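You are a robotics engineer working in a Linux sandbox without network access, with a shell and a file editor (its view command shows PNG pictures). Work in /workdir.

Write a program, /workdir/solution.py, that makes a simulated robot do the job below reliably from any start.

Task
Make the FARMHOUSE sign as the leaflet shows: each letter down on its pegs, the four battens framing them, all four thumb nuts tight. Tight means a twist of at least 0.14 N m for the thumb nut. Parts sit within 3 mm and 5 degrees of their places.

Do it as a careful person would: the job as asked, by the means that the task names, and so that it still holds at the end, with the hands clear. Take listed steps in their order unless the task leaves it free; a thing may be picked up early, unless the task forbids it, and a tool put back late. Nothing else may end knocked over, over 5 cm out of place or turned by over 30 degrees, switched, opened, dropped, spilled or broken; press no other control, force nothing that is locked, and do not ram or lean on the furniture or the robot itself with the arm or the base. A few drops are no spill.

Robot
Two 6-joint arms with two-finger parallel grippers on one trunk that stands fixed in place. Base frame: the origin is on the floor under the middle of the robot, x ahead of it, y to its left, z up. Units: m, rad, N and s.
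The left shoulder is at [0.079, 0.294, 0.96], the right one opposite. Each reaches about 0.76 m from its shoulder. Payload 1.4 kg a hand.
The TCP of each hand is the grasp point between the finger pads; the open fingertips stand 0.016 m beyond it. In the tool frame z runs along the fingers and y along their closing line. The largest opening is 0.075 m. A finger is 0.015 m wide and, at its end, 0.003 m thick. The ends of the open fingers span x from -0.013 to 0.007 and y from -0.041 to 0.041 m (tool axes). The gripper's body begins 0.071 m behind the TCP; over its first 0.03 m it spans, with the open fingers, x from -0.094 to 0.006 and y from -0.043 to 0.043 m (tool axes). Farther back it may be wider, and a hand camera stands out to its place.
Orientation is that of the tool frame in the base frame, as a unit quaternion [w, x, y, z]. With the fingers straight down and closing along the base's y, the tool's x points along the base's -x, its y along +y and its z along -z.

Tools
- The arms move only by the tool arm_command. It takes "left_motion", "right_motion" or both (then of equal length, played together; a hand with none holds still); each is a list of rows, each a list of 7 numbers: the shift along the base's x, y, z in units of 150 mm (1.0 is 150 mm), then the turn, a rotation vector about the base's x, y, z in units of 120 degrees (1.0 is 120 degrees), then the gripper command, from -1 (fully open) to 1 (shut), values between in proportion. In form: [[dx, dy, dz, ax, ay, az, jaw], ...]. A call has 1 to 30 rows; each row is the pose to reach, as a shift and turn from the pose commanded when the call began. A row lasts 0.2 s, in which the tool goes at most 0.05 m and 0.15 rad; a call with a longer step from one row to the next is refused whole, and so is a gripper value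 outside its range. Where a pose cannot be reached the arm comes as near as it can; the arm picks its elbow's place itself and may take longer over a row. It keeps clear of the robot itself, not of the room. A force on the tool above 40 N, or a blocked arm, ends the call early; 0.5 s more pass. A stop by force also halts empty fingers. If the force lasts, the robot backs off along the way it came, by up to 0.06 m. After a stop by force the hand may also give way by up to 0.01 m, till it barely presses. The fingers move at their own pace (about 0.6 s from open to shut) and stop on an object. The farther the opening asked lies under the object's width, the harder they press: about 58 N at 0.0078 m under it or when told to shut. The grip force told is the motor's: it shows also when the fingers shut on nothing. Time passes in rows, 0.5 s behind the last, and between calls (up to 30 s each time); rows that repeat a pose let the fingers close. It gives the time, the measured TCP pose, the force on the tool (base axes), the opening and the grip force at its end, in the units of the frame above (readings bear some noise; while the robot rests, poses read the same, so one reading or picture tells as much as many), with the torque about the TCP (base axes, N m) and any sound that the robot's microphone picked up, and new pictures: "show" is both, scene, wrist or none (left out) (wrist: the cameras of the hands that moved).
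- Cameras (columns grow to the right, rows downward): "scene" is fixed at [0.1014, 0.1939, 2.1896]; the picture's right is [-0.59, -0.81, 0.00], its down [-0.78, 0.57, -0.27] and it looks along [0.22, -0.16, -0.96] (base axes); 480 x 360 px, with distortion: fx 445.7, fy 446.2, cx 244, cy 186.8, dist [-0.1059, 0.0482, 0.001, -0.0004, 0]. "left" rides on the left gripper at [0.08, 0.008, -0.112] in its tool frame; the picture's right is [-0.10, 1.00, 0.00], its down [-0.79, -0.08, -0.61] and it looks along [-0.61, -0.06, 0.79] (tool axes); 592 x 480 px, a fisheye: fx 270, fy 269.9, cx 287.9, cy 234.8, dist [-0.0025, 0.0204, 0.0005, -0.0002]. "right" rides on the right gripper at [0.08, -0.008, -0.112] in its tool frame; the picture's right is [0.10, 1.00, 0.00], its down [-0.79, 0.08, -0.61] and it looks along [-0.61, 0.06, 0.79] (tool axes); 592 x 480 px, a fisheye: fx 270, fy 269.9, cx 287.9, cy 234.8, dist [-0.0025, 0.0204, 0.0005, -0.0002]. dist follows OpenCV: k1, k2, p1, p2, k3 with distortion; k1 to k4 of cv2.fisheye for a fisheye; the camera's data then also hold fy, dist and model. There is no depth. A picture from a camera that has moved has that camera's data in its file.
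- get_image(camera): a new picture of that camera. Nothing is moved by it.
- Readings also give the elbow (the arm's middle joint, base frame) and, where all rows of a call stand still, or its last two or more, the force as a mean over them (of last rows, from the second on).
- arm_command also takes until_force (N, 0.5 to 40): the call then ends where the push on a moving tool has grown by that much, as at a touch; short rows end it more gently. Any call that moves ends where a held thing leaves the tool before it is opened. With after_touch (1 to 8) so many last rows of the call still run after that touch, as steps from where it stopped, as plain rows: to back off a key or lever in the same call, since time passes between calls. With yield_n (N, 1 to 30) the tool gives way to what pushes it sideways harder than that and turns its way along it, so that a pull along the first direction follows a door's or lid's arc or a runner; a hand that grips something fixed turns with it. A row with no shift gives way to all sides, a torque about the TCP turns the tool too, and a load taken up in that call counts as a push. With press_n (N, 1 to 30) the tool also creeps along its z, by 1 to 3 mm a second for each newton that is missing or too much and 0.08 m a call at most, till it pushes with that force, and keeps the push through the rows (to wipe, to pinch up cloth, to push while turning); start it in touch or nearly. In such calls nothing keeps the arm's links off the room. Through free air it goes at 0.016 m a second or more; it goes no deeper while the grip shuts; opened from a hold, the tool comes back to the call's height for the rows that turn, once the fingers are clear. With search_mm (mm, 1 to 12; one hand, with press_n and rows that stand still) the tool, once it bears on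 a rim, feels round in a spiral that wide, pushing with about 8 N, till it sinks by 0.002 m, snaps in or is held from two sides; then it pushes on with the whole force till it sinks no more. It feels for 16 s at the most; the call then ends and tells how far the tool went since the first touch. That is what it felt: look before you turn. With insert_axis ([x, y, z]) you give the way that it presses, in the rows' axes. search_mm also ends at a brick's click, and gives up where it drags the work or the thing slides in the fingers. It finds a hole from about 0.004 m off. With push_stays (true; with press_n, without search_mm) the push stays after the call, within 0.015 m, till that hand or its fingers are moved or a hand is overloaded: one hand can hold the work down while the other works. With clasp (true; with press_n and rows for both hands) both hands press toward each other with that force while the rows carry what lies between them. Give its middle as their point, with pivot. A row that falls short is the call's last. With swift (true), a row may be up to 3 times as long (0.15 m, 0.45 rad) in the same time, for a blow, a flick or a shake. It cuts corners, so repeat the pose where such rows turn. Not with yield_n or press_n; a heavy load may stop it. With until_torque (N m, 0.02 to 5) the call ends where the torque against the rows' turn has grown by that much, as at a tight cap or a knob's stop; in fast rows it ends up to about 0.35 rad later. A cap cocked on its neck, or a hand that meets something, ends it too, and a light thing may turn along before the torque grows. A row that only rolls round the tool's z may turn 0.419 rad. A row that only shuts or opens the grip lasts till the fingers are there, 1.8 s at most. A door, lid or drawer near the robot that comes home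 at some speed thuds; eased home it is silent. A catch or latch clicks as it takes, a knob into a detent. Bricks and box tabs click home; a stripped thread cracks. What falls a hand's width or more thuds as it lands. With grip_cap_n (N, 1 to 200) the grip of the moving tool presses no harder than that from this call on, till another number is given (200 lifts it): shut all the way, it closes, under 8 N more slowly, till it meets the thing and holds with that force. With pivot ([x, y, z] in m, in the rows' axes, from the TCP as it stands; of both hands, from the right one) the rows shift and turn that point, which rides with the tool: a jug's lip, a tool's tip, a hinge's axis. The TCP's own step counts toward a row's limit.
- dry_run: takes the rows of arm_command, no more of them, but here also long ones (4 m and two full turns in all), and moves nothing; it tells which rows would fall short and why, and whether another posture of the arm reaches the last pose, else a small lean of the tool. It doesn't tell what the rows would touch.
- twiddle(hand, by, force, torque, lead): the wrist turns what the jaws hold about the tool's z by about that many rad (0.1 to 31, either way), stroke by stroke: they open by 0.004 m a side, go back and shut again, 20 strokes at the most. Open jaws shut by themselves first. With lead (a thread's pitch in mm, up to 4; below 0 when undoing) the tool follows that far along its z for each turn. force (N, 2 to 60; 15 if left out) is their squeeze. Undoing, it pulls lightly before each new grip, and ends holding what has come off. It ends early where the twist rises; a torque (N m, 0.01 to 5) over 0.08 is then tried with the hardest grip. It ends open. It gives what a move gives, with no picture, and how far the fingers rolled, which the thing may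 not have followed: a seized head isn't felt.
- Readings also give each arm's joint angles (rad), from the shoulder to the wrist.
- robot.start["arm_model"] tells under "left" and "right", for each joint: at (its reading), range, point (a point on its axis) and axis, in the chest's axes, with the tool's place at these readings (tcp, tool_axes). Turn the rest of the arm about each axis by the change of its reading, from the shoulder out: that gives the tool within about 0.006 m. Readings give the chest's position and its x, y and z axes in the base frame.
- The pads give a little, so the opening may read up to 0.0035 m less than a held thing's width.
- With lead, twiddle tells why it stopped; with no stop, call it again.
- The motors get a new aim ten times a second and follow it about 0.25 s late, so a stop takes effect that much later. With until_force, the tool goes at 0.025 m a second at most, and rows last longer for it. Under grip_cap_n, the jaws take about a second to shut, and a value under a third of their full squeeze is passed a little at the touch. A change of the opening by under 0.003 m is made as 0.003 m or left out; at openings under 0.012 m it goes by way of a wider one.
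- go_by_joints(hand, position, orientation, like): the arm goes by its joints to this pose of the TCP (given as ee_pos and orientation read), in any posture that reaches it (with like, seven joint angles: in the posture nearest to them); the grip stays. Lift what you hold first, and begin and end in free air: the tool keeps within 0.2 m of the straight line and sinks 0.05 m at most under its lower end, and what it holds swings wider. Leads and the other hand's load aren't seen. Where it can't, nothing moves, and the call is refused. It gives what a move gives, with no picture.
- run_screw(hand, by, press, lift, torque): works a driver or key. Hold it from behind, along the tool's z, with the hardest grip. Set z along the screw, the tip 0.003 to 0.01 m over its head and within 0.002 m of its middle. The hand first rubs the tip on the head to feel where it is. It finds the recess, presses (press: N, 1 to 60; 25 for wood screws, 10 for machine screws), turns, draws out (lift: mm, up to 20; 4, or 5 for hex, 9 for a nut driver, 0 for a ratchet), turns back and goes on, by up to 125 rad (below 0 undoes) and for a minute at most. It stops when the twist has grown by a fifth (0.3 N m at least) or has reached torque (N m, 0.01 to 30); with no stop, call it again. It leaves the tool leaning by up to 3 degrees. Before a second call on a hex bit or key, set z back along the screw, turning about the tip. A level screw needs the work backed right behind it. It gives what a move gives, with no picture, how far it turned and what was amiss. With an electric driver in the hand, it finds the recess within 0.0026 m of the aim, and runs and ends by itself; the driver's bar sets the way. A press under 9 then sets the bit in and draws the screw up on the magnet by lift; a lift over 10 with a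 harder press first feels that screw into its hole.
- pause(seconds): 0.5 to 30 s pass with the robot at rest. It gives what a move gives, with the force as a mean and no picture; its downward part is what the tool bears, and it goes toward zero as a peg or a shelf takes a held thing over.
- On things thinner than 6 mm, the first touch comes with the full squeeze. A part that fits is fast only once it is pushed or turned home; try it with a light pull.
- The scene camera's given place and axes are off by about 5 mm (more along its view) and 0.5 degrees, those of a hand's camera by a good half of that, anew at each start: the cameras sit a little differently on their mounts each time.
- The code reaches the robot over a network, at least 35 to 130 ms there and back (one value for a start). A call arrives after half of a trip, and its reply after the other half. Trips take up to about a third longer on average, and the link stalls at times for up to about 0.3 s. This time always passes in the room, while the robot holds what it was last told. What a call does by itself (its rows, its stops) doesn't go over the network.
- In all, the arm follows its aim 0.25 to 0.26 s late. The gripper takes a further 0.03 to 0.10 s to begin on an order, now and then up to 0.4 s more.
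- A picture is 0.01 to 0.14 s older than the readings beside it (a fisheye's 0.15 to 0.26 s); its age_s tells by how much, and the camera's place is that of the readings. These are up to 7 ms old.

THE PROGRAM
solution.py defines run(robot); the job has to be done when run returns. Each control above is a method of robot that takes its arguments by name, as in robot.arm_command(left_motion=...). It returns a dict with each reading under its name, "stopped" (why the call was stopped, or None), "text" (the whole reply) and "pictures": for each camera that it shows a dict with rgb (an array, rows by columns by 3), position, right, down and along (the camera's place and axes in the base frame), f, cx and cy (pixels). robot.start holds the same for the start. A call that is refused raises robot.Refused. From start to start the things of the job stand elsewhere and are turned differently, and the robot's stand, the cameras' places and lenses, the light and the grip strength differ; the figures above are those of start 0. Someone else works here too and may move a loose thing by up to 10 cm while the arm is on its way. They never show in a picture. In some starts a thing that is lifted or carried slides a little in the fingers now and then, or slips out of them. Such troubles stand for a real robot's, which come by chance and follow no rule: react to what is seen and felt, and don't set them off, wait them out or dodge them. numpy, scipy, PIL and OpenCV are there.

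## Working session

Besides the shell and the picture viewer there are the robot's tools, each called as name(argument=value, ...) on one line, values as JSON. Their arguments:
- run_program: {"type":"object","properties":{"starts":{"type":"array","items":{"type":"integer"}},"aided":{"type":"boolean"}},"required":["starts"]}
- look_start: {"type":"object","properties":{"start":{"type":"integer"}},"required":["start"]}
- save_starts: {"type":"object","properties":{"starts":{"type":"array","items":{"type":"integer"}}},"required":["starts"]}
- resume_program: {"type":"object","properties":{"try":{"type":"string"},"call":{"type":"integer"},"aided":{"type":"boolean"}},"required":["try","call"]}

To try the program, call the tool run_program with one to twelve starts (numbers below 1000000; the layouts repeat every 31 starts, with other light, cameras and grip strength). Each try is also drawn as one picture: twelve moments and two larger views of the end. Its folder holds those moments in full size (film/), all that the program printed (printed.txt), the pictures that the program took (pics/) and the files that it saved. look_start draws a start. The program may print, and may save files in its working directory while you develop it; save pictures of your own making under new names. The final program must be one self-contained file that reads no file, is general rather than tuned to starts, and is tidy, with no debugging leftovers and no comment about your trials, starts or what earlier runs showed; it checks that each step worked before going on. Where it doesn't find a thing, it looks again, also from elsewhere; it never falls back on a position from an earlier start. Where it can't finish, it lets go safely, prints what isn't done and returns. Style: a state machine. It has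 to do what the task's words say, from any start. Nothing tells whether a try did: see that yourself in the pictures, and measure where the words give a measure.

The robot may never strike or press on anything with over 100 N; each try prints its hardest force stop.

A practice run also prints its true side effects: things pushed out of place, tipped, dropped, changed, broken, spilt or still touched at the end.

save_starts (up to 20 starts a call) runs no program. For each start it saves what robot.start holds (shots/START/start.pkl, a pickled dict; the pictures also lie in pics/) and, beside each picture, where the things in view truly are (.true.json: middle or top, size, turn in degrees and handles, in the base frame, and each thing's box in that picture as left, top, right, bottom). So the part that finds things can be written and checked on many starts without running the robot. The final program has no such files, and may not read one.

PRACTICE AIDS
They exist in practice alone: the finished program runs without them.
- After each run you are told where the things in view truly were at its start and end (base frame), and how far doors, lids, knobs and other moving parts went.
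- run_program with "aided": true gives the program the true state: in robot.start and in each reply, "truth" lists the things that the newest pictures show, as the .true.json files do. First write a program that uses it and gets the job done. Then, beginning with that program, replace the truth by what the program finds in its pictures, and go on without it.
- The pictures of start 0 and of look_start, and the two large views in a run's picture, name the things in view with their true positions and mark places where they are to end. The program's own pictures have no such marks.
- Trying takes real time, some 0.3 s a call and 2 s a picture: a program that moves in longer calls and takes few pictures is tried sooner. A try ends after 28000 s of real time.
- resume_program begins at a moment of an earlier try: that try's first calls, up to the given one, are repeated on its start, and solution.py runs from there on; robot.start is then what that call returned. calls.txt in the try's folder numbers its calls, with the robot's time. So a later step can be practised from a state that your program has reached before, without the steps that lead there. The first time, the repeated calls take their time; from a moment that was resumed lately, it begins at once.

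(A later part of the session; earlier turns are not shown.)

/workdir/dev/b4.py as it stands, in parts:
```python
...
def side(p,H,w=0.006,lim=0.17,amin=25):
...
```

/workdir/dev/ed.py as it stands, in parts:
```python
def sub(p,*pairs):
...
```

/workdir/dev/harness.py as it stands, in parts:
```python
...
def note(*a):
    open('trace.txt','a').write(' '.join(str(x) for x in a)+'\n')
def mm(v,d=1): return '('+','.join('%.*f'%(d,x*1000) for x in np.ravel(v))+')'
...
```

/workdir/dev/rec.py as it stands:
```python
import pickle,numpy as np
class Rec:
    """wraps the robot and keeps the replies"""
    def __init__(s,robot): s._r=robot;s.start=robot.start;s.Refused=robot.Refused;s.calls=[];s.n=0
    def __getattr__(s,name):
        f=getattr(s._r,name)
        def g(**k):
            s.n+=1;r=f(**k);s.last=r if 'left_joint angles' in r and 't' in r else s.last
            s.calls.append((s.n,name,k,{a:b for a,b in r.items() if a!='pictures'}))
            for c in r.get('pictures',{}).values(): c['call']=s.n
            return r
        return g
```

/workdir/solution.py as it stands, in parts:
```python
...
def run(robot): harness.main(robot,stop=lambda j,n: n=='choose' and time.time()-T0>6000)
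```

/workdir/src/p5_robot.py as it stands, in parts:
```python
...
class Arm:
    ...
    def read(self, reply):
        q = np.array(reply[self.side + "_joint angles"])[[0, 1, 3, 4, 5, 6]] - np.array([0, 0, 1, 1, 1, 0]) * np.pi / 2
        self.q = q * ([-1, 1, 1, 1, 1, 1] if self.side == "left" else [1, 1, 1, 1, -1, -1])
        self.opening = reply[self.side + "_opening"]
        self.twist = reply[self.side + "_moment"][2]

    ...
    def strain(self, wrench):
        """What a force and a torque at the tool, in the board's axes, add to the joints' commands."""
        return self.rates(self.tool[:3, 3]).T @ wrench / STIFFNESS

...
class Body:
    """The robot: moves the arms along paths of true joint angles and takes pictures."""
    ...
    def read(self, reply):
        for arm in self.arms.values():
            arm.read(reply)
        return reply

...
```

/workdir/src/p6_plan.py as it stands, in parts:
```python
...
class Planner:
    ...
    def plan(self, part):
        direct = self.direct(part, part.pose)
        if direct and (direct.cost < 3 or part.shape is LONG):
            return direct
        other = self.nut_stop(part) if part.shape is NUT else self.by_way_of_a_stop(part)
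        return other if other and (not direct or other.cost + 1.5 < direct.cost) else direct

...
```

```bash
cd /workdir; cat src/p7_cell.py; cat dev/harness.py; cat solution.py
```

```text
# ---------------------------------------------------------------- looking and moving over the table

IN_HAND = np.array([3 * MM, 3 * MM, 3 * MM, 0.1, 0.1, 0.1])
ON_STUDS = np.array([1.5 * MM, 1.5 * MM, 1.5 * MM, 0.004, 0.004, 0.004])
NUT_IN_HAND = np.array([3 * MM, 0.5 * MM, 0.1 * MM, 0.002, 0.002, 0.002])
SURVEY = [(0.1, -0.125), (0.28, -0.125), (0.41, -0.06), (0.41, 0.08), (0.36, 0.22), (0.17, 0.15), (0.2, 0.28),
          (0.5, 0.18), (0.5, -0.1), (0.0, 0.0), (0.2, 0.0)]


class Cell:
    """The robot at its table: pictures tied to the board, and moves that keep clear of things."""

    def __init__(self, robot):
        self.body = Body(robot)
        self.calibration = self.body.calibration
        self.arms = list(self.body.arms.values())
        self.table = Table()
        self.planner = Planner(self.table, self.arms)
        self.parked = set()
        self.load, self.held = None, {}

    def see(self, arm, learn=True):
        """A picture, with its tool's pose fitted to the board where that is in sight."""
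        view = self.body.look(arm)
        doubt = self.calibration.doubt(arm.side, arm.q, arm.way)
        if np.trace(doubt[3:, 3:]) > 0.03 ** 2:
            view.tool = self.calibration.board @ arm.tool
            board = find_board(view, self.calibration.state[2])
            view.tool = arm.tool if board is None else inverse(board) @ view.tool
            doubt = doubt if board is None else 100 * MODEL_DOUBT
        fit = self.tie(arm, view, doubt)
        if not view.tied and arm.gains is not None and (np.abs(view.tool[:3, 3]) < (0.33, 0.09, 0.1)).all():
            fit = self.find_pushed_board(arm, view)
        if view.tied:
            view.tool = fit.pose
            if learn:
                self.calibration.update(arm.side, arm.q, arm.way, fit.pose, fit.information)
            if arm.gains is None:
                arm.gains = colour_gains(view)
        view.to_arm = inverse(view.tool) @ arm.tool
        return view

    def tie(self, arm, view, doubt, reaches=(8, 5, 3, 2, 2)):
        if arm in self.held:
            self.load.pose = view.tool @ self.held[arm]
        fit = fit_board(view, 4 * doubt, reaches, self.table.solids(), self.table.landmarks())
        view.tied = fit.share > 0.6 and fit.count > 80
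        return fit

    def find_pushed_board(self, arm, view):
        """Fits a board that has been pushed aside, from guesses ever farther out; loose parts have stayed behind."""
        calibration, before = self.calibration, self.calibration.board
        covariance = calibration.covariance.copy()
        calibration.loosen_board(7 * MM)
        doubt = calibration.doubt(arm.side, arm.q, arm.way)
        for count in range(450):
            yaw = (count % 3 - 1) * 0.3 * DEG * np.sqrt(count)
            view.tool = frame(turn(UP * yaw) @ arm.tool[:3, :3], arm.tool[:3, 3] + 3.5 * MM * spiral(count))
            fit = self.tie(arm, view, doubt, (8, 8, 6, 4, 3, 2, 2))
            if fit.share > 0.8 and fit.count > 150:
                calibration.loosen_board(30 * MM)
                calibration.update(arm.side, arm.q, arm.way, fit.pose, fit.information)
                for part in self.table.parts:
                    if part.pose is not None and part.place is None:
                        part.pose = inverse(calibration.board) @ before @ part.pose
                return fit
        calibration.covariance, view.tool, view.tied = covariance, arm.tool, False
        return None

    def measure(self, view, part, pose, spread=LYING):
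        """Fits a part near a pose; gives None if it is not there."""
        shape, others = part.shape, self.table.solids(but=part)
        if shape is NUT:
            return self.measure_nut(view, part, pose, others)

        def starts():
            yield pose
            yield fit_lying(view, shape, pose, others).pose
            for slide in np.array([3.5, -3.5, 7, -7, 11, -11]) * MM:
                for axis in view.tool[:3, :3].T:
                    yield shift(*(slide * axis)) @ pose

        best = Fit(pose)
        for start in starts():
            fit = view.fit(shape.close_edges, pose, spread, (6, 4, 2, 2), others, start=start)
            best = fit if fit.merit > best.merit else best
            if best.share > 0.92:
                break
        return best if best.share > 0.8 and best.count > 25 else None

    def measure_nut(self, view, part, pose, others):
        """A held nut shows little of itself: the grip tells its height, and the opening vouches where no fit does."""
        if part is not self.load:
            fit = fit_nut_nearby(view, pose, others)
            return fit if fit.share > 0.55 and fit.count > 20 else None
        farther = shift(*(NUT.NEARER * unit((pose[:3, 3] - view.eye) * [1, 1, 0])))
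        fit = view.fit(NUT.edges, inverse(farther) @ pose, NUT_IN_HAND, (8, 5, 3, 2, 2), others)
        if fit.share > 0.6 and fit.count > 8:
            fit.pose = farther @ fit.pose
            return fit
        return Fit(pose) if abs(view.opening - NUT.WIDTH) < 4 * MM else None

    def locate(self, part, arms, spread=LYING, just_seen=False):
        """Measures a part with the cameras of the hands that are at it, and gives their views."""
        views, poses = {}, {}
        for arm in arms:
            views[arm] = self.see(arm, learn=len(self.held) < 2)
            guess = views[arm].tool @ self.held[arm] if self.held else part.pose
            fit = self.measure(views[arm], part, guess, spread) or (just_seen and Fit(guess))
            if not fit:
                raise Lost(part)
            poses[arm] = fit.pose
        part.pose = fit.pose
        if len(arms) == 2:
            ends = {self.end_of(arm, pose): pose for arm, pose in poses.items()}
            a, b = (apply(ends[end], np.r_[part.shape.holes[end], 0]) for end in (0, 1))
            across = unit(np.cross(ends[0][:3, 2] + ends[1][:3, 2], b - a))
            part.pose = frame(np.c_[unit(b - a), across, np.cross(unit(b - a), across)], (a + b) / 2)
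        for arm in self.held:
            self.held[arm] = inverse(views[arm].tool) @ part.pose
        return views

    @staticmethod
    def end_of(arm, pose):
        """Which of a long batten's two holes is on this arm's side."""
        return int(pose[0, 0] * arm.outward > 0)

    def check_neighbours(self, view, part):
        """Measures the loose parts in sight near a part again, and forgets those that are gone."""
        for other in self.table.parts:
            if other is part or other.pose is None or other.place is not None or other.shape in (LONG, NUT):
                continue
            if norm(other.pose[:3, 3] - part.pose[:3, 3]) < 0.1:
                shown = view.visible_edges(other.shape.edges, other.pose, self.table.solids(but=other))
                if len(shown) > 0.7 * len(other.shape.edges(apply(inverse(other.pose), view.eye))):
                    fit = self.measure(view, other, other.pose)
                    if fit:
                        other.pose = fit.pose

    def outline(self, arm):
        """Points of the hand and of what it holds, in the tool's frame."""
        points = hand_points(arm.opening)
        if arm not in self.held:
            return points
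        return np.vstack([points, apply(self.held[arm], self.load.shape.rim)])

    def route(self, arm, goal):
        """True joint angles that lead up, across and down to a pose."""
        points, solids = self.outline(arm), self.table.solids(but=self.load) + PINS
        for height in (28 * MM, 42 * MM, 60 * MM) if arm in self.held else (60 * MM,):
            def raised(tool):
                rise = max(height - apply(tool, points)[:, 2].min(), 0)
                return arm.within_reach(shift(-max(over_the_wall(tool), 0), 0, rise) @ tool)

            start, end = arm.joints_for(raised(arm.tool)), arm.joints_for(raised(goal))
            tools = [raised(arm.tool_at(joints)) for joints in np.linspace(start, end, 40)]
            if min(gap_to(solids, apply(tool, points)) for tool in tools) > 10 * MM:
                break
        steps = np.array([six(inverse(A) @ B) for A, B in zip(tools, tools[1:])])
        rows = np.r_[0, np.cumsum(np.maximum(norm(steps[:, :3], axis=1) / 0.038, norm(steps[:, 3:], axis=1) / 0.118))]
        picks = np.interp(np.linspace(0, rows[-1], int(rows[-1]) + 2), rows, np.arange(40))
        across = [arm.joints_for(between(tools[min(int(i), 38)], tools[min(int(i), 38) + 1], i - min(int(i), 38)))
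                  for i in picks]
        return arm.line(arm.tool, tools[0], 0.025) + across + across[-1:] + arm.line(tools[-1], arm.within_reach(goal), 0.025)

    def make_way(self, busy):
        for arm in self.arms:
            if arm not in busy:
                self.park(arm)

    def travel(self, goals):
        """Takes arms to their poses, after the arm that has none has made way."""
        self.make_way(goals)
        self.parked -= set(goals)
        self.body.follow({arm: self.route(arm, goal) for arm, goal in goals.items()})

    def park(self, arm):
        if arm not in self.parked:
            rest = inverse(self.calibration.board) @ frame(pointing(0), (0.33, -0.41 * arm.outward, 0.94))
            self.body.follow({arm: self.route(arm, rest)})
            self.parked.add(arm)

    def look_at(self, arm, spot, distance, yaw=None):
        tool = self.planner.viewpoint(arm, np.asarray(spot), distance, yaw)
        if tool is None:
            return None
        self.travel({arm: tool})
        return self.see(arm)
"""dev wrapper: logs, checkpoints, resume"""
import sys,os,io,traceback,copyreg
import dv
from dv import *
from rec import Rec
class Pk(pickle.Pickler):
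    def persistent_id(s,o):
        if isinstance(o,Rec): return 'robot'
        if isinstance(o,Shape): return 'shape:'+o.name
        if isinstance(o,np.ndarray) and o.shape==(4,4):
            for sh,ps in PLACES.items():
                for i,p in enumerate(ps):
                    if p is o: return 'place:%s:%d'%(sh.name,i)
SH={s.name:s for s in list(PLACES)+[BOARD,MAT,PIN,STUD]}
def dumps(o): f=io.BytesIO();Pk(f).dump(o);return f.getvalue()
def loads(b,robot=None):
    class Un(pickle.Unpickler):
        def persistent_load(s,i):
            if i=='robot': return robot
            a=i.split(':');return SH[a[1]] if a[0]=='shape' else PLACES[SH[a[1]]][int(a[2])]
    return Un(io.BytesIO(b)).load()
LOG=[];ST=['',None]
def note(*a):
    open('trace.txt','a').write(' '.join(str(x) for x in a)+'\n')
def mm(v,d=1): return '('+','.join('%.*f'%(d,x*1000) for x in np.ravel(v))+')'
def install(R):
    see0=Cell.see;meas0=Cell.measure;fb0=dv.fit_board;last={}
    def fb(*a,**k): last['f']=fb0(*a,**k);return last['f']
    dv.fit_board=fb
    def see(s,arm,*a,**k):
        before=arm.tool;v=see0(s,arm,*a,**k);f=last['f'];v.n=R.n
        LOG.append(dict(n=R.n,state=ST[0],side=arm.side,tool=v.tool,model=before,mount=arm.mount,gains=arm.gains,opening=arm.opening,q=arm.q,cmd=arm.command,board=s.calibration.board,tied=v.tied,fits=[],solids=[(a.name,b) for a,b in s.table.solids()]))
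        note('  see',R.n,arm.side[0],'%.2f/%d'%(f.share,f.count),mm(f.pose[:3,3]-before[:3,3]),'o%.1f'%(arm.opening*1e3));return v
    def meas(s,view,part,pose,*a,**k):
        f=meas0(s,view,part,pose,*a,**k);LOG[-1]['fits'].append((part.shape.name,pose,f and f.pose));j=ST[1]
        if j.plan and part is j.plan.part:
            if f is None: note('    fit',part.shape.name,'none')
            else:
                ref=j.plan.goal if ST[0] in('align','check','insert','lay_down','engage') else pose
                h=at_height(part.shape.holes,-part.shape.height/2);h=h[norm(apply(ref,h)-view.tool[:3,3],axis=1)<.25]
                note('    fit',part.shape.name,'%.2f/%d'%(f.share,f.count),*[mm(x) for x in apply(f.pose,h)-apply(ref,h)],'tilt%.1f'%(tilt_of(f.pose)/DEG))
        return f
    fo0=Body.follow
    def fo(s,paths,*a,**k):
        try: fo0(s,paths,*a,**k)
        finally:
            if ST[0] in('insert','lay_down','engage','start_thread','drag','seat','tighten'): note('    move',R.n,*[mm(arm.tool[:3,3]-arm.tool_at(p[-1])[:3,3])+' F'+str(R.last[arm.side+'_force']) for arm,p in paths.items()])
    Body.follow=fo
    Cell.see=see;Cell.measure=meas
    import nh4;nh4.logways()
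def find_checkpoint(robot,at):
    C=pickle.load(open('/workdir/runs/%s/ck.pkl'%at[0],'rb'));return at[1],C[at[1]][2],C[at[1]][3]
def main(robot,stop=None,first=None,hook=None,at=None):
    R=Rec(robot);R.last=robot.start;install(R);CK={}
    if robot.start['t']>0:
        n,name,b=find_checkpoint(robot,at);job=loads(b,R);R.last=r0=R.pause(seconds=.5);R.n=n+1;state=getattr(job,first or name);print('resumed',n,name)
    else: job=Job(R);state=job.wake
    ST[1]=job;t0=time.time();dv.print=lambda *a:note('PRINT',*a)
    def wrapstate(name):
        f=getattr(Job,name)
        def g(s):
            ST[0]=name;r=R.last;CK[R.n]=(r['t'],list(r['left_joint angles'])+list(r['right_joint angles']),name,dumps(s))
            pl=s.plan;extra=''
            if name=='approach': extra='%s %s cost%.1f at%s yaw%.0f tilt%.0f '%(pl.part.shape.name,'stop' if pl.place is None else '',pl.cost,mm(pl.part.pose[:3,3],0),yaw_of(pl.part.pose)/DEG,tilt_of(pl.part.pose)/DEG)+' '.join('%s w%.0f o%.0f p%.0f l%.0f'%(a.side,h.width*1e3,h.opening*1e3,np.arcsin((pl.part.pose@h.coming)[2,0])/-DEG,np.arcsin((pl.part.pose@h.coming)[2,1])/DEG) for a,h in pl.holds.items())+(' to%s tilt%.0f'%(mm(pl.goal[:3,3],0),tilt_of(pl.goal)/DEG) if pl.place is None else '')
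            note(name,R.n,'t%.0f'%r['t'],'rt%.0f'%(time.time()-t0),extra)
            if name=='choose': flush()
            if stop and stop(s,name): return None
            try: return f(s)
            except Exception as e: note('!!',type(e).__name__,e,R.n);raise
        g.__name__=name;setattr(Job,name,g)
    def flush():
        pickle.dump(CK,open('ck.pkl','wb'));pickle.dump((LOG,R.calls),open('log.pkl','wb'))
    for name in dv.STATES if hasattr(dv,'STATES') else [k for k,f in vars(Job).items() if callable(f) and f.__code__.co_argcount==1 and not k.startswith('_') and 'return self.' in (__import__('inspect').getsource(f)) or k=='finish']: wrapstate(name)
    try:
        if hook: hook(job,R)
        else: job.run(getattr(job,state.__name__))
    finally:
        r=R.last;CK[R.n]=(r['t'],list(r['left_joint angles'])+list(r['right_joint angles']),'choose',dumps(job));flush()
        note('end',R.n,'board',job.cell.calibration.state[:4])
import sys,time
sys.path.insert(0,'/workdir/dev')
import harness
T0=time.time()
def run(robot): harness.main(robot,stop=lambda j,n: n=='choose' and time.time()-T0>6000)
```

```bash
cd /workdir; sed -n 1,310p src/p8_job.py
```

```text
# ---------------------------------------------------------------- the job

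ENGAGE = {"letter": PEG_HEIGHT, "short batten": STUD_HEIGHT, "long batten": STUD_HEIGHT - LONG.height / 2,
          "nut": STUD_HEIGHT - LONG.height}
TOLERANCE = 1.1 * MM
PRESS = -5 * UP
MOST_FAILURES, MOST_TROUBLES = 12, 90
STROKE_OPENING = NUT.WIDTH + 16 * MM
LOOSE_TURNS, TWIST = 4.2, 0.27


class Job:
    """The state machine: each state is a method that returns the next one."""

    def __init__(self, robot):
        self.robot = robot
        self.cell = Cell(robot)
        self.body, self.table, self.planner = self.cell.body, self.cell.table, self.cell.planner
        self.plan = self.pull = None
        self.attempts, self.pinned, self.grasps = 0, set(), {}
        self.aims, self.origins = {}, {}
        self.troubles = self.surveys = 0

    def run(self, state):
        while state:
            try:
                state = state()
            except (Trouble, self.robot.Refused) as trouble:
                print(f"{state.__name__}: {trouble}")
                self.troubles += 1
                state = self.recover if self.troubles < MOST_TROUBLES + 10 else None

    def wake(self):
        """Finds the board with each hand's camera."""
        for arm in self.cell.arms:
            self.body.take_command(arm)
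            for x, y in ((0.33, 0.15), (0.4, 0.1), (0.28, 0.1)):
                if self.cell.see(arm).tied:
                    break
                self.cell.travel({arm: inverse(self.cell.calibration.board)
                                  @ frame(pointing(0), (x, -y * arm.outward, 0.97))})
            else:
                print("The board is not in sight.")
                return self.finish
        return self.calibrate

    def calibrate(self):
        """Looks at the board in several postures, which tells how far each arm's readings are off."""
        for arm in self.cell.arms:
            side = arm.outward
            for x, distance, yaw in ((0.18, 0.28, 0), (0.2, 0.22, 55), (0.12, 0.2, -30), (0.18, 0.2, 90)):
                self.cell.look_at(arm, (side * x, -0.01, 0), distance, (90 + side * yaw) * DEG)
        return self.survey

    def survey(self):
        """Looks over the table until no part is missing, each time from other places."""
        aside = 0.045 * unit(spiral(self.surveys))
        self.surveys += 1
        for spots, wanted in ((SURVEY[:6], self.table.parts), (SURVEY[6:], self.table.open_parts())):
            for arm in self.cell.arms[::-1]:
                for x, y in spots:
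                    spot = aside + (arm.outward * x, y, MAT_Z)
                    view = any(part.pose is None for part in wanted) and self.cell.look_at(arm, spot, 0.22)
                    if view:
                        self.table.search(view, spot, 0.14)
        for part in self.table.open_parts():
            part.failures += 3 * (part.pose is None)
        return self.choose

    def seek(self):
        """Looks for the missing parts where they were last seen, then everywhere."""
        for part in self.table.missing():
            for distance, yaw in ((0.26, None), (0.22, 30 * DEG), (0.22, 150 * DEG)):
                if part.pose is None and part.last_seen is not None:
                    spot = np.r_[part.last_seen[:2], MAT_Z]
                    arm = min(self.cell.arms, key=lambda arm: -arm.outward * spot[0])
                    view = self.cell.look_at(arm, spot, distance, yaw)
                    for floor in (MAT_Z, 8 * MM):
                        if view and part.pose is None:
                            self.table.search(view, spot, 0.15, floor)
            part.last_seen = None
        return self.survey if any(part.pose is None for part in self.table.open_parts()) else self.choose

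    def choose(self):
        """Picks the next part of the present step and plans its way."""
        parts = self.table.open_parts()
        if self.troubles > MOST_TROUBLES or any(part.failures > MOST_FAILURES for part in parts):
            return self.finish
        if not parts:
            return self.tighten
        known = [part for part in parts if part.pose is not None]
        if len(known) < len(parts):
            return self.seek
        for part in known:
            part.pose = resting(part.shape, part.pose)
        if known[0].shape is NUT:
            return self.choose_nut
        known.sort(key=lambda part: part.pose[1, 3] if part.shape is LONG else abs(PLACES[part.shape][0][0, 3]))
        for part in known:
            self.plan = self.planner.direct(part, part.pose)
            if self.plan and self.plan.cost < 2 + part.failures:
                return self.vet
        self.plan = min(filter(None, map(self.planner.plan, known)), key=lambda plan: plan.cost, default=None)
        if known[0].shape is LONG and (not self.plan or self.plan.cost > 4.5):
            self.pull = self.planner.pull_batten(known[0])
            if self.pull:
                self.plan = Plan(known[0], {}, known[0].pose, None, 0)
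                return self.drag
        return self.vet if self.plan else self.doubt

    def doubt(self):
        """Has the parts for which no way was found sought and measured anew."""
        for part in self.table.open_parts():
            part.failures += 3
            part.forget()
        return self.choose

    def choose_nut(self):
        """Picks the nut that lies nearest to a free stud, and plans its way once it is known how it lies."""
        def distance(part):
            return min(norm(place[:2, 3] - part.pose[:2, 3]) for place in self.table.free_places(NUT))

        part = min(self.table.open_parts(), key=lambda part: distance(part) + 0.05 * part.failures)
        for place in self.table.free_places(NUT):
            if norm((place[:3, 3] - part.pose[:3, 3]) * [1, 1, 0.5]) < 8 * MM:
                part.pose = part.place = place
                return self.choose
        self.plan = Plan(part, {}, part.pose, None, 0)
        self.pull = self.planner.pull_nut(part)
        if self.pull:
            return self.drag
        if not part.inspected:
            return self.inspect
        self.plan = self.planner.plan(part)
        if not self.plan:
            part.failures += 2
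            part.forget()
        return self.vet if self.plan else self.choose

    def drag(self):
        """Draws a part that lies too far away nearer, with a finger hooked over its far edge."""
        part, planned, aims = self.plan.part, self.plan.goal, {}
        self.cell.travel({arm: shift(z=HOVER) @ tool for arm, (tool, _) in self.pull.items()})
        self.body.jaws(dict.fromkeys(self.pull, 0.0))
        views = self.cell.locate(part, self.pull)
        for arm, (tool, _) in self.pull.items():
            if part.shape is NUT:
                part.pose = frame(planned[:3, :3], resting(NUT, part.pose, views[arm].eye)[:3, 3])
            miss = (part.pose @ inverse(planned) @ tool - tool)[:3, 3] * [1, 1, 0]
            if norm(miss) > 12 * MM:
                raise Trouble(f"the {part.shape.name} lies otherwise than planned")
            aims[arm] = shift(*miss) @ tool @ views[arm].to_arm
        self.body.settle({arm: shift(z=12 * MM) @ aim for arm, aim in aims.items()}, 3 * MM)
        self.body.move({arm: shift(z=-2 * MM) @ aim for arm, aim in aims.items()}, 0.004, free=False)
        self.body.move({arm: shift(*way) @ arm.tool for arm, (_, way) in self.pull.items()}, 0.005, bearing=-3 * UP)
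        self.body.relax(aims)
        self.body.move({arm: shift(z=HOVER + 10 * MM) @ arm.tool for arm in aims}, 0.01, free=False)
        part.pose = shift(*(0.7 * np.mean([way for _, way in self.pull.values()], 0))) @ part.pose
        part.failures += 1
        part.forget()
        return self.choose

    def inspect(self):
        """Looks at a nut from several sides till it is plain which way up it lies."""
        part, sights, total, clearest = self.plan.part, [], 0, (0, None)
        for _ in range(4):
            arm, tool = self.planner.side_view(part, sights) or (None, None)
            if arm is None:
                break
            self.cell.travel({arm: tool})
            self.body.jaws({arm: STROKE_OPENING})
            view = self.cell.see(arm)
            sights.append(unit(view.eye - part.pose[:3, 3]))
            fits = fit_nut_all_ways(view, part.pose[:3, 3], self.table.solids(but=part))
            closeness = max(fit.closeness for fit in fits)
            if closeness > 0.5:
                axes = np.array([fit.pose[:3, 2] for fit in fits])
                likeness = np.array([nut_likeness(view, fit) for fit in fits])
                end_on = abs(axes[likeness.argmax()] @ sights[-1]) > 0.8
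                weight = ramp(closeness, 0.5, 0.75) ** 2 * (0.1 if end_on else 1)
                total = total + weight * (likeness + 0.08 * axes @ part.laid_axis)
                clearest = max(clearest, (weight, fits), key=lambda pair: pair[0])
                if total.max() > total[axes @ axes[total.argmax()] < np.cos(45 * DEG)].max() + 0.15:
                    break
            elif not clearest[1] and len(sights) > 1:
                raise Lost(part)
        if clearest[1]:
            part.pose = resting(NUT, clearest[1][total.argmax()].pose)
        part.inspected = True
        return self.choose

    def vet(self):
        """Has the robot confirm that it can take the plan's poses."""
        plan = self.plan
        self.cell.make_way(plan.holds)
        for arm, hold in plan.holds.items():
            for tool in (plan.part.pose @ hold.coming, plan.goal @ hold.tool):
                if not self.body.allows(arm, tool) or not self.body.allows(arm, shift(z=HOVER) @ tool):
                    return self.choose
        return self.approach

    def approach(self):
        """Brings the open hands over the part and measures it from there."""
        part, holds = self.plan.part, self.plan.holds
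        planned = part.pose
        self.cell.travel({arm: shift(z=HOVER) @ planned @ hold.coming for arm, hold in holds.items()})
        self.body.jaws({arm: hold.opening for arm, hold in holds.items()})
        for height in (19 * MM, 0):
            views = self.cell.locate(part, holds, just_seen=part.shape is NUT and not height)
            if part.shape is NUT:
                part.pose = frame(planned[:3, :3], part.pose[:3, 3])
            for arm, hold in holds.items():
                if height:
                    self.cell.check_neighbours(views[arm], part)
                change = six(inverse(planned @ hold.coming) @ part.pose @ hold.coming)
                if norm(change[:3]) > 12 * MM or norm(change[3:]) > 10 * DEG:
                    raise Trouble(f"the {part.shape.name} lies otherwise than planned")
            self.aims = {arm: shift(z=height) @ part.pose @ hold.coming @ views[arm].to_arm for arm, hold in holds.items()}
            self.body.settle(self.aims, 2.5 * MM + height / 4)
        return self.grip

    def grip(self):
        """Shuts the fingers, lifts the part a little and measures how it sits in them."""
        part, holds = self.plan.part, self.plan.holds
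        pressed = {arm: aim for arm, aim in self.aims.items() if holds[arm].pressed}
        rolls = bool(pressed) and part.shape is not NUT
        if rolls:
            self.body.jaws({arm: hold.width + 14 * MM for arm, hold in holds.items()})
        if pressed:
            self.body.move({arm: shift(z=-(2 + 3 * rolls) * MM) @ aim for arm, aim in pressed.items()}, 0.003, push=-3 * UP)
        if any(arm.tool[2, 3] > aim[2, 3] + 9 * MM for arm, aim in self.aims.items()):
            raise Trouble(f"the fingers stand on the {part.shape.name}")
        aims = self.aims | {arm: shift(z=arm.tool[2, 3] - aim[2, 3]) @ aim for arm, aim in pressed.items()}
        misses = {arm: six(inverse(aims[arm]) @ arm.tool) * [1, 0, 1, 0, 1, 0] for arm in holds}
        self.origins = self.aims
        for squeeze in (7, 200) if rolls else (200,):
            self.body.jaws(dict.fromkeys(holds, 0.0), squeeze)
        if any(abs(arm.opening - hold.width) > 8 * MM for arm, hold in holds.items()):
            raise Trouble(f"the fingers missed the {part.shape.name}")
        self.cell.load = part
        self.cell.held = {arm: inverse(hold.tool @ small(misses[arm])) for arm, hold in holds.items()}
        self.body.move({arm: shift(z=25 * MM) @ arm.tool for arm in holds}, 0.01, free=False)
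        self.attempts, self.pinned = 0, set()
        return self.carry

    def sight_load(self):
        """Measures the held part, and keeps for each arm the tool's pose in that part's frame."""
        cell = self.cell
        views = cell.locate(cell.load, list(cell.held), IN_HAND)
        self.grasps = {arm: inverse(cell.held[arm]) @ view.to_arm for arm, view in views.items()}

    def tools_for(self, pose):
        return {arm: pose @ grasp for arm, grasp in self.grasps.items()}

    def carry(self):
        """Takes the part over its goal."""
        plan = self.plan
        self.sight_load()
        if any(np.isinf(self.planner.put_cost(arm, plan.part, plan.goal, inverse(grasp), arm.opening - 3 * MM, 1.5 * GIVE))
               for arm, grasp in self.cell.held.items()):
            raise Trouble(f"the {plan.part.shape.name} sits otherwise in the fingers than planned")
        self.take_over(shift(z=10 * MM + (0 if plan.place is None else ENGAGE[plan.part.shape.kind])) @ plan.goal)
        return self.lay_down if plan.place is None else self.align

    def take_over(self, above):
        if len(self.grasps) == 1:
            self.cell.travel(self.tools_for(above))
            return
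        height = STUD_HEIGHT + 18 * MM + LONG.height / 2
        for pose in (self.cell.load.pose, above):
            self.body.move(self.tools_for(shift(z=height - pose[2, 3]) @ pose), 0.012, free=False)

    def lay_down(self):
        """Sets the part down at its stop on the mat."""
        for height, push in ((6 * MM, None), (0, -1.5 * UP)):
            self.sight_load()
            self.body.move(self.tools_for(shift(z=height) @ self.plan.goal), 0.005, free=False, push=push)
        return self.release

    def holes(self, pose):
        """The lower ends of the held part's holes at a pose."""
        shape = self.plan.part.shape
        return apply(pose, at_height(shape.holes, 0 if shape is LONG else -shape.height / 2))

    def align(self):
        """Steers the holes over their pegs or studs, just above the tips. A nut that did not come up is on its stud."""
        part = self.plan.part
        stray = 0.4 * MM * np.clip(self.attempts - 1, 0, 3) if part.shape is NUT else 1.2 * MM * (self.attempts > 0)
        tips = shift(*(stray * unit(spiral(self.attempts)) + UP * ENGAGE[part.shape.kind])) @ self.plan.goal
        for step in range(6):
            self.sight_load()
            miss = part.pose[:3, 3] - tips[:3, 3]
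            if part.shape is NUT and self.attempts and not step and miss[2] < 0.5 * MM and norm(miss[:2]) < 4 * MM:
                self.pinned = set(self.grasps)
                break
            steer = self.steer_one if len(self.grasps) == 1 else self.steer_two
            if steer(tips, TOLERANCE + 0.25 * MM * max(step - 1, 0)):
                break
        else:
            self.sight_load()
        return self.engage if part.shape is NUT else self.insert

    def steer_one(self, tips, tolerance):
        """Corrects one hand so that its shoulder alone will lower the holes onto the tips; True if they are there."""
        (arm,), pose = self.grasps, self.plan.part.pose
        holes = self.holes(pose)
        rates = arm.rates(holes.mean(0))
        slope = rates[:3, 1] / rates[2, 1]
        errors = self.holes(tips) - holes
        height = -errors[:, 2].mean()
```

```bash
cd /workdir; sed -n 310,600p src/p8_job.py; cat dev/pl1.py; cat dev/nh6.py; cat dev/nh4.py; cat dev/ed.py
```

```text
        height = -errors[:, 2].mean()
        misses = (errors + slope * height)[:, :2]
        worst = norm(misses, axis=1).max()
        if not 1.5 * MM < height < 7 * MM or worst > 5 * MM or np.ptp(errors[:, 2]) > 2.5 * MM:
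            self.body.move(self.tools_for(shift(*(slope * 4 * MM)) @ tips), 0.003)
        elif worst > tolerance:
            wanted = np.r_[misses.mean(0), wrap(yaw_of(tips) - yaw_of(pose))]
            rates = np.r_[rates[:2] - np.outer(slope[:2], rates[2]), rates[5:]]
            self.body.follow({arm: [arm.joints + np.r_[0, 0, 0, np.linalg.solve(rates[:, 3:], 0.8 * wanted)]]})
        else:
            return True
        return False

    def steer_two(self, tips, tolerance):
        """Corrects the hands whose end of a long batten is not on its stud yet; True if those ends are over the tips."""
        pose = self.plan.part.pose
        errors = (self.holes(shift(z=5 * MM) @ tips) - self.holes(pose)) * [not self.pinned, 1, 1]
        loose = {arm: errors[self.cell.end_of(arm, pose)] for arm in self.grasps if arm not in self.pinned}
        if all(norm(error[:2]) < tolerance + 0.6 * MM and abs(error[2]) < 4.5 * MM for error in loose.values()):
            return True
        self.body.move({arm: shift(*error) @ arm.tool for arm, error in loose.items()}, 0.003, free=False)
        return False

    def at_tips(self):
        """The tools' poses with the holes at the tips of their pins."""
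        return self.tools_for(shift(z=ENGAGE[self.plan.part.shape.kind]) @ self.plan.goal)

    def press_on(self, arms, beyond=0.0):
        """Lowers the holes onto the tips and presses lightly."""
        over, paths = self.at_tips(), {}
        for arm in arms:
            drop = min(over[arm][2, 3] - arm.tool[2, 3], -0.5 * MM) - beyond
            rate = arm.rates(self.holes(self.plan.part.pose).mean(0))[2, 1]
            paths[arm] = (list(np.linspace(arm.joints, arm.joints + np.eye(6)[1] * drop / rate, 4)[1:])
                          if len(over) == 1 else arm.line(arm.tool, shift(z=drop) @ arm.tool, 0.002))
        self.body.follow(paths, push=PRESS)

    def all_pinned(self):
        """Notes the hands that have sunk below the tips."""
        self.pinned |= {arm for arm, tool in self.at_tips().items() if arm.tool[2, 3] < tool[2, 3] - 4.5 * MM}
        return len(self.pinned) == len(self.grasps)

    def insert(self):
        """Presses the holes onto their pins; a letter that stands on the tips is stirred."""
        shape = self.plan.part.shape
        self.press_on([arm for arm in self.grasps if arm not in self.pinned])
        if isinstance(shape, Batten):
            return self.rub
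        for force in (1.5, 2.2):
            if not self.all_pinned():
                self.body.stir(*self.grasps, force, 0.12 * force)
        return self.seat if self.all_pinned() else self.retry

    def rub(self):
        """Sweeps a batten across its studs' tips while shaking it lengthwise, harder till it slides and drops on."""
        over, axes = self.at_tips(), self.plan.goal[:3, :2]
        bases = {arm: np.where([0, 1, 1, 0, 0, 0], arm.command, arm.slack + arm.strain(np.r_[PRESS, 0, 0, 0]) * (arm not in self.pinned))
                 for arm in over}
        sizes, middles = {arm: np.array([2.2, 2.0]) for arm in over}, {arm: np.zeros(2) for arm in over}
        for count in range(7):
            if self.all_pinned():
                break
            way, commands = (-1) ** (count + self.attempts), {arm: [] for arm in over}
            for left in np.linspace(1, 0, 21)[1:]:
                twist = 0.25 * np.sin(7 * np.pi * left) * (len(over) == 1)
                for arm, (along, across) in sizes.items():
                    force = middles[arm] + way * np.array([along * np.cos(5 * np.pi * left), across - 1.3 * left])
                    force[1] *= arm not in self.pinned
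                    commands[arm].append(bases[arm] + arm.strain(np.r_[axes @ force, 0, 0, twist]))
            self.body.send({arm: own + own[-1:] for arm, own in commands.items()})
            for arm, tool in over.items():
                lack = (2.5 + 0.3 * count) * np.array([0.8, 1]) - way * (arm.tool - tool)[:3, 3] @ axes / MM
                sizes[arm] = np.clip(sizes[arm] + 0.13 * lack, 0.8, (3, 3.6))
                middles[arm] = middles[arm] + 0.04 * way * lack
        if count:
            self.body.send({arm: [base] * 2 for arm, base in bases.items()})
        return self.retry if not self.all_pinned() else self.seat if len(over) == 1 else self.interlock

    def seat(self):
        """Pushes a part down along its pins, and eases it where it catches."""
        (arm, home), = self.tools_for(self.plan.goal).items()
        for force in (0, 2, 3.2):
            if force:
                self.body.move({arm: shift(z=2 * MM) @ arm.tool}, 0.003, push=PRESS / 2)
                self.body.stir(arm, force, 0)
            self.body.move({arm: home}, 0.004, push=PRESS)
            if arm.tool[2, 3] < home[2, 3] + 4 * MM:
                return self.release
        self.pinned = set()
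        return self.retry

    def interlock(self):
        """Pushes a long batten down between the short ones, bearing aside so that its laps clear their steps."""
        home, outward = self.tools_for(self.plan.goal), np.sign(self.plan.goal[1, 3])
        for along, across in ((0, 1.5), (0, 2.5), (2, 1.5), (-2, 1.5), (0, -1), (3, 2.5), (-3, 2.5)):
            self.body.move(home, 0.004, push=PRESS, bearing=(along, outward * across, 0))
            if all(arm.tool[2, 3] < tool[2, 3] + 4 * MM for arm, tool in home.items()):
                return self.release
            self.body.relax(home)
            self.body.move({arm: shift(z=3 * MM) @ arm.tool for arm in home}, 0.003, free=False)
        self.pinned = set()
        return self.retry

    def engage(self):
        """Sets the nut over its stud. Where it comes to stand on the tip, that tells how it sits in the fingers."""
        cell, part = self.cell, self.plan.part
        (arm,) = self.grasps
        self.press_on([arm], 2 * MM)
        for force in (0, min(1.5 + 0.3 * self.attempts, 3)):
            if force:
                self.body.stir(arm, force, 0)
            view = cell.locate(part, [arm], IN_HAND)[arm]
            if not view.tied:
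                raise Trouble("the board does not show where it should be")
            miss = part.pose[:3, 3] - self.plan.place[:3, 3]
            if miss[2] < ENGAGE["nut"] - 2.5 * MM or self.pinned:
                self.grasps = {arm: inverse(cell.held[arm]) @ view.to_arm}
                return self.start_thread if norm(miss[:2]) < 4 * MM or self.pinned else self.retry
        if miss[2] > ENGAGE["nut"] - 0.8 * MM:
            sight = part.pose[:3, 3] - view.eye
            depth = max(ENGAGE["nut"] - miss[2], -8 * MM)
            cell.held[arm] = inverse(view.tool) @ shift(*(sight * depth / sight[2])) @ part.pose
        return self.retry

    def start_thread(self):
        """Gives the nut a first turn under a light push."""
        cell, plan = self.cell, self.plan
        (arm, grasp), = self.grasps.items()
        path = self.planner.swing(arm, plan.place, grasp, arm.tool[2, 3] - 3 * MM, NUT_YAW)
        self.body.follow({arm: path[::-1]}, free=False)
        self.body.relax([arm])
        plan.part.pose, plan.part.place, plan.part.failures = plan.place, plan.place, 0
        cell.held, cell.load = {}, None
        return self.run_down

    def strokes(self, arm, part, turns, squeeze):
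        """Turns a nut stroke by stroke, with a grip so light that it slips once the nut is seated."""
        path = self.planner.stroke(arm, part)
        for _ in range(max(round(turns * 2 * np.pi / max(path[-1][5] - path[0][5], 1)), 1)):
            self.body.stroke(arm, path, STROKE_OPENING, squeeze)
            if arm.opening < NUT.WIDTH - 5 * MM:
                raise Trouble("the thumb nut slipped out of the fingers")
        self.body.jaws({arm: STROKE_OPENING})
        return path

    def run_down(self):
        """Runs the nut down to just above the batten, so that the frame stays level for the other nuts."""
        (arm,) = self.grasps
        self.strokes(arm, self.plan.part, LOOSE_TURNS, 15)
        self.body.move({arm: shift(z=HOVER) @ arm.tool}, 0.01)
        self.cell.calibration.loosen_board(1 * MM)
        return self.choose

    def tighten(self):
        """Runs the next nut home and tightens it; each is gone over again once the others are tight."""
        loose = [part for part in self.table.parts if part.shape is NUT and part.rounds < 2 and part.failures <= MOST_FAILURES]
        if not loose:
            return self.finish
        part = min(loose, key=lambda part: (part.rounds, part.place[0, 3] * (-1) ** part.rounds))
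        self.plan = Plan(part, {}, part.place, part.place, 0)
        arm = max(self.cell.arms, key=lambda arm: arm.outward * part.place[0, 3])
        path, may_be_seated = self.planner.stroke(arm, part), part.rounds or part.failures
        start = arm.tool_at(path[:5][-1 if may_be_seated else 0])
        self.cell.travel({arm: shift(z=HOVER) @ start})
        self.body.jaws({arm: STROKE_OPENING})
        self.body.move({arm: start @ self.cell.see(arm).to_arm}, 0.007)
        for turns in (0 if may_be_seated else 1.9, 0.7, 1.3, 2):
            if turns:
                self.body.follow({arm: path[:1]}, free=False)
                path = self.strokes(arm, part, turns, 25)
                self.body.follow({arm: path[:5]}, free=False)
            if self.wrench(arm, part, max(-arm.twist, 0.11) + TWIST):
                part.rounds += 1
                break
        else:
            part.failures += 3
        self.body.move({arm: shift(z=HOVER) @ arm.tool}, 0.01)
        self.cell.calibration.loosen_board(1 * MM)
        return self.tighten

    def wrench(self, arm, part, twist):
        """Turns a nut on with the hardest grip, in small steps; True if the wrist comes to bear that twist."""
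        self.body.jaws({arm: 0.0})
        if arm.opening < NUT.WIDTH - 5 * MM:
            raise Lost(part) if part.failures > 3 else Trouble("the fingers missed the thumb nut")
        start, step = arm.q[5], 0.035
        while arm.twist < twist and start - arm.q[5] < 1.1 and step < 0.2:
            before = arm.q[5]
            turning = np.linalg.solve(arm.rates(part.place[:3, 3]), [0, 0, 0, 0, 0, -step])
            self.body.send({arm: [arm.command + turning] * 2})
            step = 0.035 + (before - arm.q[5]) * (1.5 if arm.twist < twist - TWIST / 2 else 0.6)
        reached = arm.twist >= twist
        self.body.relax([arm])
        self.body.jaws({arm: STROKE_OPENING})
        return reached

    def retry(self):
        """Lifts the holes that have not gone on back over the tips."""
        loose = {arm: shift(z=12 * MM) @ tool for arm, tool in self.at_tips().items() if arm not in self.pinned}
        self.body.move(loose, 0.005, free=False)
        self.attempts += 1
        if self.attempts > 7:
            raise Trouble(f"the {self.plan.part.shape.name} does not go onto its pins")
        return self.align

    def release(self):
        """Lets go and draws the hands up."""
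        cell, arms = self.cell, list(self.cell.held)
        self.body.relax(arms)
        self.body.jaws({arm: min(arm.opening + 8 * MM, FULL_OPENING) for arm in arms})
        cell.load.pose = self.plan.goal
        cell.load, cell.held = None, {}
        self.body.move({arm: shift(z=HOVER) @ arm.tool for arm in arms}, 0.01)
        return self.check

    def check(self):
        """Measures where the part has come to lie."""
        part, goal = self.plan.part, self.plan.goal
        part.failures += self.plan.place is None
        if part.shape is NUT:
            part.pose, part.inspected, part.laid_axis = resting(NUT, goal), False, goal[:3, 2]
            return self.choose
        on_studs = self.plan.place is not None and isinstance(part.shape, Batten)
        self.cell.locate(part, self.plan.holds, ON_STUDS if on_studs else LYING)
        self.cell.calibration.loosen_board(0.5 * MM)
        if self.plan.place is not None:
            if norm((self.holes(part.pose) - self.holes(goal)) * [1, 1, 0.6], axis=1).max() > (2.5 + on_studs) * MM:
                raise Trouble(f"the {part.shape.name} is not down on its place")
            part.pose, part.place = goal, self.plan.place
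        return self.choose

    def recover(self):
        """Frees the hands after a step that did not work."""
        cell = self.cell
        if self.plan:
            self.plan.part.failures += 1
            self.planner.tried += [(arm.side, aim) for arm, aim in self.aims.items()]
        self.aims = {}
        if cell.held and min(arm.opening for arm in cell.held) > 8 * MM:
            return self.put_back if self.origins else self.set_down
        return self.let_go

    def put_back(self):
        """Takes a part that is still in the fingers back to where it was picked up."""
        origins, self.origins = self.origins, {}
        self.body.move({arm: shift(z=HOVER) @ arm.tool for arm in origins}, 0.01, free=False)
        if len(origins) == 1:
            self.cell.travel({arm: shift(z=20 * MM) @ tool for arm, tool in origins.items()})
        else:
            self.body.move({arm: shift(z=HOVER + 20 * MM) @ tool for arm, tool in origins.items()}, free=False)
        self.body.move({arm: shift(z=-2 * MM) @ tool for arm, tool in origins.items()}, 0.004, free=False)
        return self.let_go

    def set_down(self):
        """Lowers a part that cannot be taken back onto whatever lies under it."""
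        cell = self.cell
        held, cell.held = cell.held, {}
        drop = MAT_Z - min(apply(arm.tool @ grasp, cell.load.shape.rim)[:, 2].min() for arm, grasp in held.items())
        self.body.move({arm: shift(z=drop) @ arm.tool for arm in held}, 0.005, free=False)
        return self.let_go

    def let_go(self):
        """Opens the fingers and draws the hands up; what they held has to be found again."""
        cell = self.cell
        busy = [arm for arm in cell.arms if arm not in cell.parked]
        if cell.load:
            cell.load.pose = frame(at=np.mean([arm.tool[:3, 3] for arm in busy], 0))
            cell.load.forget()
        cell.load, cell.held = None, {}
        for arm in busy:
            if arm.jaw > 0.9:
                self.body.relax([arm])
                self.body.jaws({arm: min(arm.opening + 10 * MM, FULL_OPENING)})
        for arm in busy:
            if arm.tool[2, 3] < 60 * MM:
                self.body.move({arm: shift(z=HOVER) @ arm.tool})
        return self.choose

    def finish(self):
        """Clears the hands and tells what is not done."""
        for arm in self.cell.arms:
            self.cell.park(arm)
        left = [part.shape.name for part in self.table.parts if part.place is None or part.shape is NUT and not part.rounds]
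        print("Not done: " + ", ".join(left) if left else "The sign is finished.")
        return None


def run(robot):
    job = Job(robot)
    job.run(job.wake)
from lay import *
def fake(st):
    B,T=layout(st);cal=Calibration();cal.state[:4]=[*B[:3,3],yaw_of(B)]
    arms=[Arm(s,cal,{s+'_joint angles':[0,0,0,1.57,1.57,1.57,0],s+'_opening':.075,s+'_moment':[0,0,0]}) for s in SIDES]
    tb=Table()
    for t in T:
        n=t['name'];sh=LETTERS[n[4].upper()] if 'letter' in n else SHORT if 'short' in n else LONG if 'long' in n else NUT if 'nut' in n else None
        if sh is None: continue
        M=inverse(B)@flat(*t['centre'],t['yaw']*DEG)
        if t['tilt']>3 and sh is not NUT:
            q=apply(inverse(MAT_PLACE),M[:3,3])[:2];o=np.abs(q)-MAT.outline.max(0);d=np.zeros(3);d[o.argmax()]=np.sign(q[o.argmax()])
            M[:3,:3]=turn(np.cross(UP,d)*t['tilt']*DEG)@M[:3,:3]
        ps=[p for p in tb.parts if p.shape is sh and p.pose is None]
        if ps and not any(p.pose is not None and p.covers(sh,M) for p in tb.parts): ps[0].pose=M;ps[0].merit=100
    return tb,arms,Planner(tb,arms)
def desc(pl):
    return '%s%s:%s%.1f'%(pl.part.shape.name[0] if pl.part.shape.kind=='letter' else pl.part.shape.name[:2],'' if pl.place is not None else '*',''.join(a.side[0]+('p' if h.pressed else '') for a,h in pl.holds.items()),pl.cost)
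if __name__=='__main__':
  for st in (map(int,sys.argv[1:]) if sys.argv[1:] else range(31)):
    tb,arms,P=fake(st);t0=time.time();o=[]
    for k in range(30):
        ps=[p for p in tb.open_parts() if p.pose is not None and p.shape is not NUT]
        if not ps:
            un=[p for p in tb.open_parts() if p.shape is not NUT]
            if not un: break
            for p in un: p.place=tb.free_places(p.shape)[0];p.pose=p.place;o.append('?'+p.shape.name[:2])
            continue
        ps.sort(key=lambda p:abs(PLACES[p.shape][0][0,3])+(p.pose[1,3] if p.shape is LONG else 0));pl=None
        for p in ps:
            pl=P.direct(p,p.pose)
            if pl and pl.cost<2.5: break
        else:
            pls=[x for x in(P.plan(p) for p in ps) if x];pl=min(pls,key=lambda x:x.cost,default=None)
        if pl is None: o.append('STUCK'+str([p.shape.name for p in ps]));break
        o.append(desc(pl));pl.part.pose=pl.goal;pl.part.place=pl.place
    print(st,*o,'%.0fs'%(time.time()-t0),flush=True)
from dv import *
import dv
from harness import note,mm
def hook(job,R):
    job.wake();job.calibrate()
    def op(s):
        ps=[p for p in s.parts if p.shape is NUT and p.place is None and p.failures<9]
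        far=[p for p in ps if p.pose is not None and min(norm(a.offset(p.pose[:3,3])) for a in job.cell.arms)>.655]
        if sys._getframe(1).f_code.co_name=='choose_nut':
            note('  nuts',*['%s r%.3f f%d'%(mm(p.pose[:3,3],0),min(norm(a.offset(p.pose[:3,3])) for a in job.cell.arms),p.failures) for p in ps])
            return far or ps
        return ps
    Table.open_parts=op
    d0=Body.draw
    def draw(s,arm,way,push):
        a=arm.tool;d0(s,arm,way,push);note('    drew',R.n,mm(way),mm(arm.tool[:3,3]-a[:3,3]),R.last[arm.side+'_force'])
    Body.draw=draw
    job.survey()
    dv.LOOSE_TURNS=0.5
    def tighten(s): return None
    Job.tighten=tighten
    job.run(job.choose)
from dv import *
from harness import note,mm,ST
import dv
def logways():
    f0=dv.fit_nut_all_ways
    def f(view,c,solids=()):
        fits=f0(view,c,solids)
        if ST[0]=='inspect':
            cl=np.array([nut_likeness(view,x) for x in fits]);cl-=cl.max()
            note('    ways a%.0f'%(np.arccos(unit(view.eye-c)[2])/DEG),mm(c,0),'c%.2f'%max(x.closeness for x in fits),'%.2f'%cl[0],*['%.2f@%d'%(cl[1+18*i:19+18*i].max(),20*cl[1+18*i:19+18*i].argmax()) for i in range(3)],'%.2f'%cl[-1])
        return fits
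    dv.fit_nut_all_ways=f
def hook(job,R):
    job.wake();job.calibrate();job.survey()
    def op(s): return [p for p in s.parts if p.shape is NUT and not(p.inspected and tilt_of(p.pose)<.3) and p.failures<5]
    Table.open_parts=op
    def tighten(s): return None
    Job.tighten=tighten
    job.run(job.choose)
def sub(p,*pairs):
    import glob
    p=glob.glob('/workdir/src/'+p+'*')[0];s=open(p).read()
    for a,b in zip(pairs[::2],pairs[1::2]):
        if isinstance(a,tuple):
            assert s.count(a[0])==1,(p,a,s.count(a[0]));i=s.index(a[0]);j=s.index(a[1],i) if a[1] else len(s);s=s[:i]+b+s[j:]
        else:
            assert s.count(a)==1,(p,a,s.count(a));s=s.replace(a,b)
    open(p,'w').write(s)
```

```bash
cd /workdir/dev; cat > x24.py <<'E'
from ed import sub
sub('p8','''        bases = {arm: np.where([0, 1, 1, 0, 0, 0], arm.command, arm.slack + arm.strain(np.r_[PRESS, 0, 0, 0]) * (arm not in self.pinned))
                 for arm in over}
''','''        pressing = {arm: arm.slack + arm.strain(np.r_[PRESS, 0, 0, 0]) * (arm not in self.pinned) for arm in over}
        bases = {arm: np.where([0, 1, 1, 0, 0, 0], arm.command, pressing[arm]) for arm in over}
''')
E
python3 x24.py
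python3 - <<'E'
s=open('harness.py').read()
s=s.replace("'drag','seat','tighten'): note(","'drag','seat','tighten','interlock','grip'): note(")
s=s.replace("    Body.follow=fo\n","""    Body.follow=fo
    se0=Body.send
    def se(s,commands,*a,**k):
        try: se0(s,commands,*a,**k)
        finally:
            if ST[0]=='rub':
                j=ST[1];over=j.at_tips();ax=j.plan.goal[:3,:3]
                note('    rub',R.n,*['%s%s%s F%s'%(arm.side[0],'*' if arm in j.pinned else '',mm((arm.tool-over[arm])[:3,3]@ax),R.last[arm.side+'_force']) for arm in over])
    Body.send=se
""")
open('harness.py','w').write(s)
E
cat > bh1.py <<'E'
from dv import *
import dv
def hook(job,R):
    dv.STEPS=('short batten','long batten')
    def tighten(s): return None
    Job.tighten=tighten
    job.run(job.wake)
E
cat dv.py; python3 lint.py; time python3 pl1.py 5 9 23 3 13
```

```text
import glob,pickle,json,sys,time
for _f in sorted(glob.glob('/workdir/src/p[0-9]*.py')): exec(compile(open(_f).read(),_f,'exec'))
from base import save,gam,loadpic,truth,campose
np.set_printoptions(precision=4,suppress=True,linewidth=170)
def draw(view,items,s=2,crop=None,g=0.7):
    im=cv2.resize(gam(np.asarray(view.lens['rgb']),g),None,fx=s,fy=s,interpolation=cv2.INTER_CUBIC)
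    for pts,col in items:
        for u in view.pixels(pts):
            if abs(u).max()<2000: cv2.circle(im,tuple((((u+.5)*s-.5)*4).round().astype(int)),3,col,-1,cv2.LINE_AA,2)
    if crop is not None:
        u=view.pixels(np.asarray(crop[0],float));im=cv2.getRectSubPix(im,crop[1],(float(u[0]*s),float(u[1]*s)))
    return im
def tile(ims,n):
    ims=list(ims)+[ims[0]*0]*(-len(ims)%n);return np.vstack([np.hstack(ims[i:i+n]) for i in range(0,len(ims),n)])
unused []
unknown attrs set()
long []
5 H:l0.6 M:l0.3 O:r0.4 R:l0.3 A:l0.1 S:r0.1 F:l0.5 E:r0.3 U*:r0.6 U:r0.3 sh:l1.7 sh:r0.1 lo:lprp4.1 lo:lprp3.4 4s
9 H:r0.5 O:r0.3 R:l0.3 U:r0.1 A:l0.1 S:r0.1 F:l0.3 E:r0.3 M*:l0.6 M:l0.6 sh:l0.1 sh:rp2.9 lo:lprp4.5 lo:lprp6.2 8s
23 H:l1.1 M:l0.4 O:r0.5 R:l1.5 U:r0.4 A:l0.2 S:r0.1 F:l0.4 E:r0.3 sh:l0.1 sh:rp2.9 STUCK['long batten', 'long batten'] 4s
3 H:r0.3 M:l0.3 O:r0.5 R:l0.1 A:l0.4 S:r0.1 F:l0.3 E:r0.3 U*:r0.1 U:r0.1 sh:l0.1 sh:r0.1 lo:lprp2.3 lo:lprp4.1 2s
13 H:r0.1 M:r0.1 O:r0.1 R:l1.2 U:r0.1 A:l2.1 S:r0.2 F:l0.3 E:r0.3 sh:l0.1 sh:r0.6 lo:lprp3.0 lo:lprp4.0 2s
real	0m21.325s
user	0m20.018s
sys	0m0.178s
```

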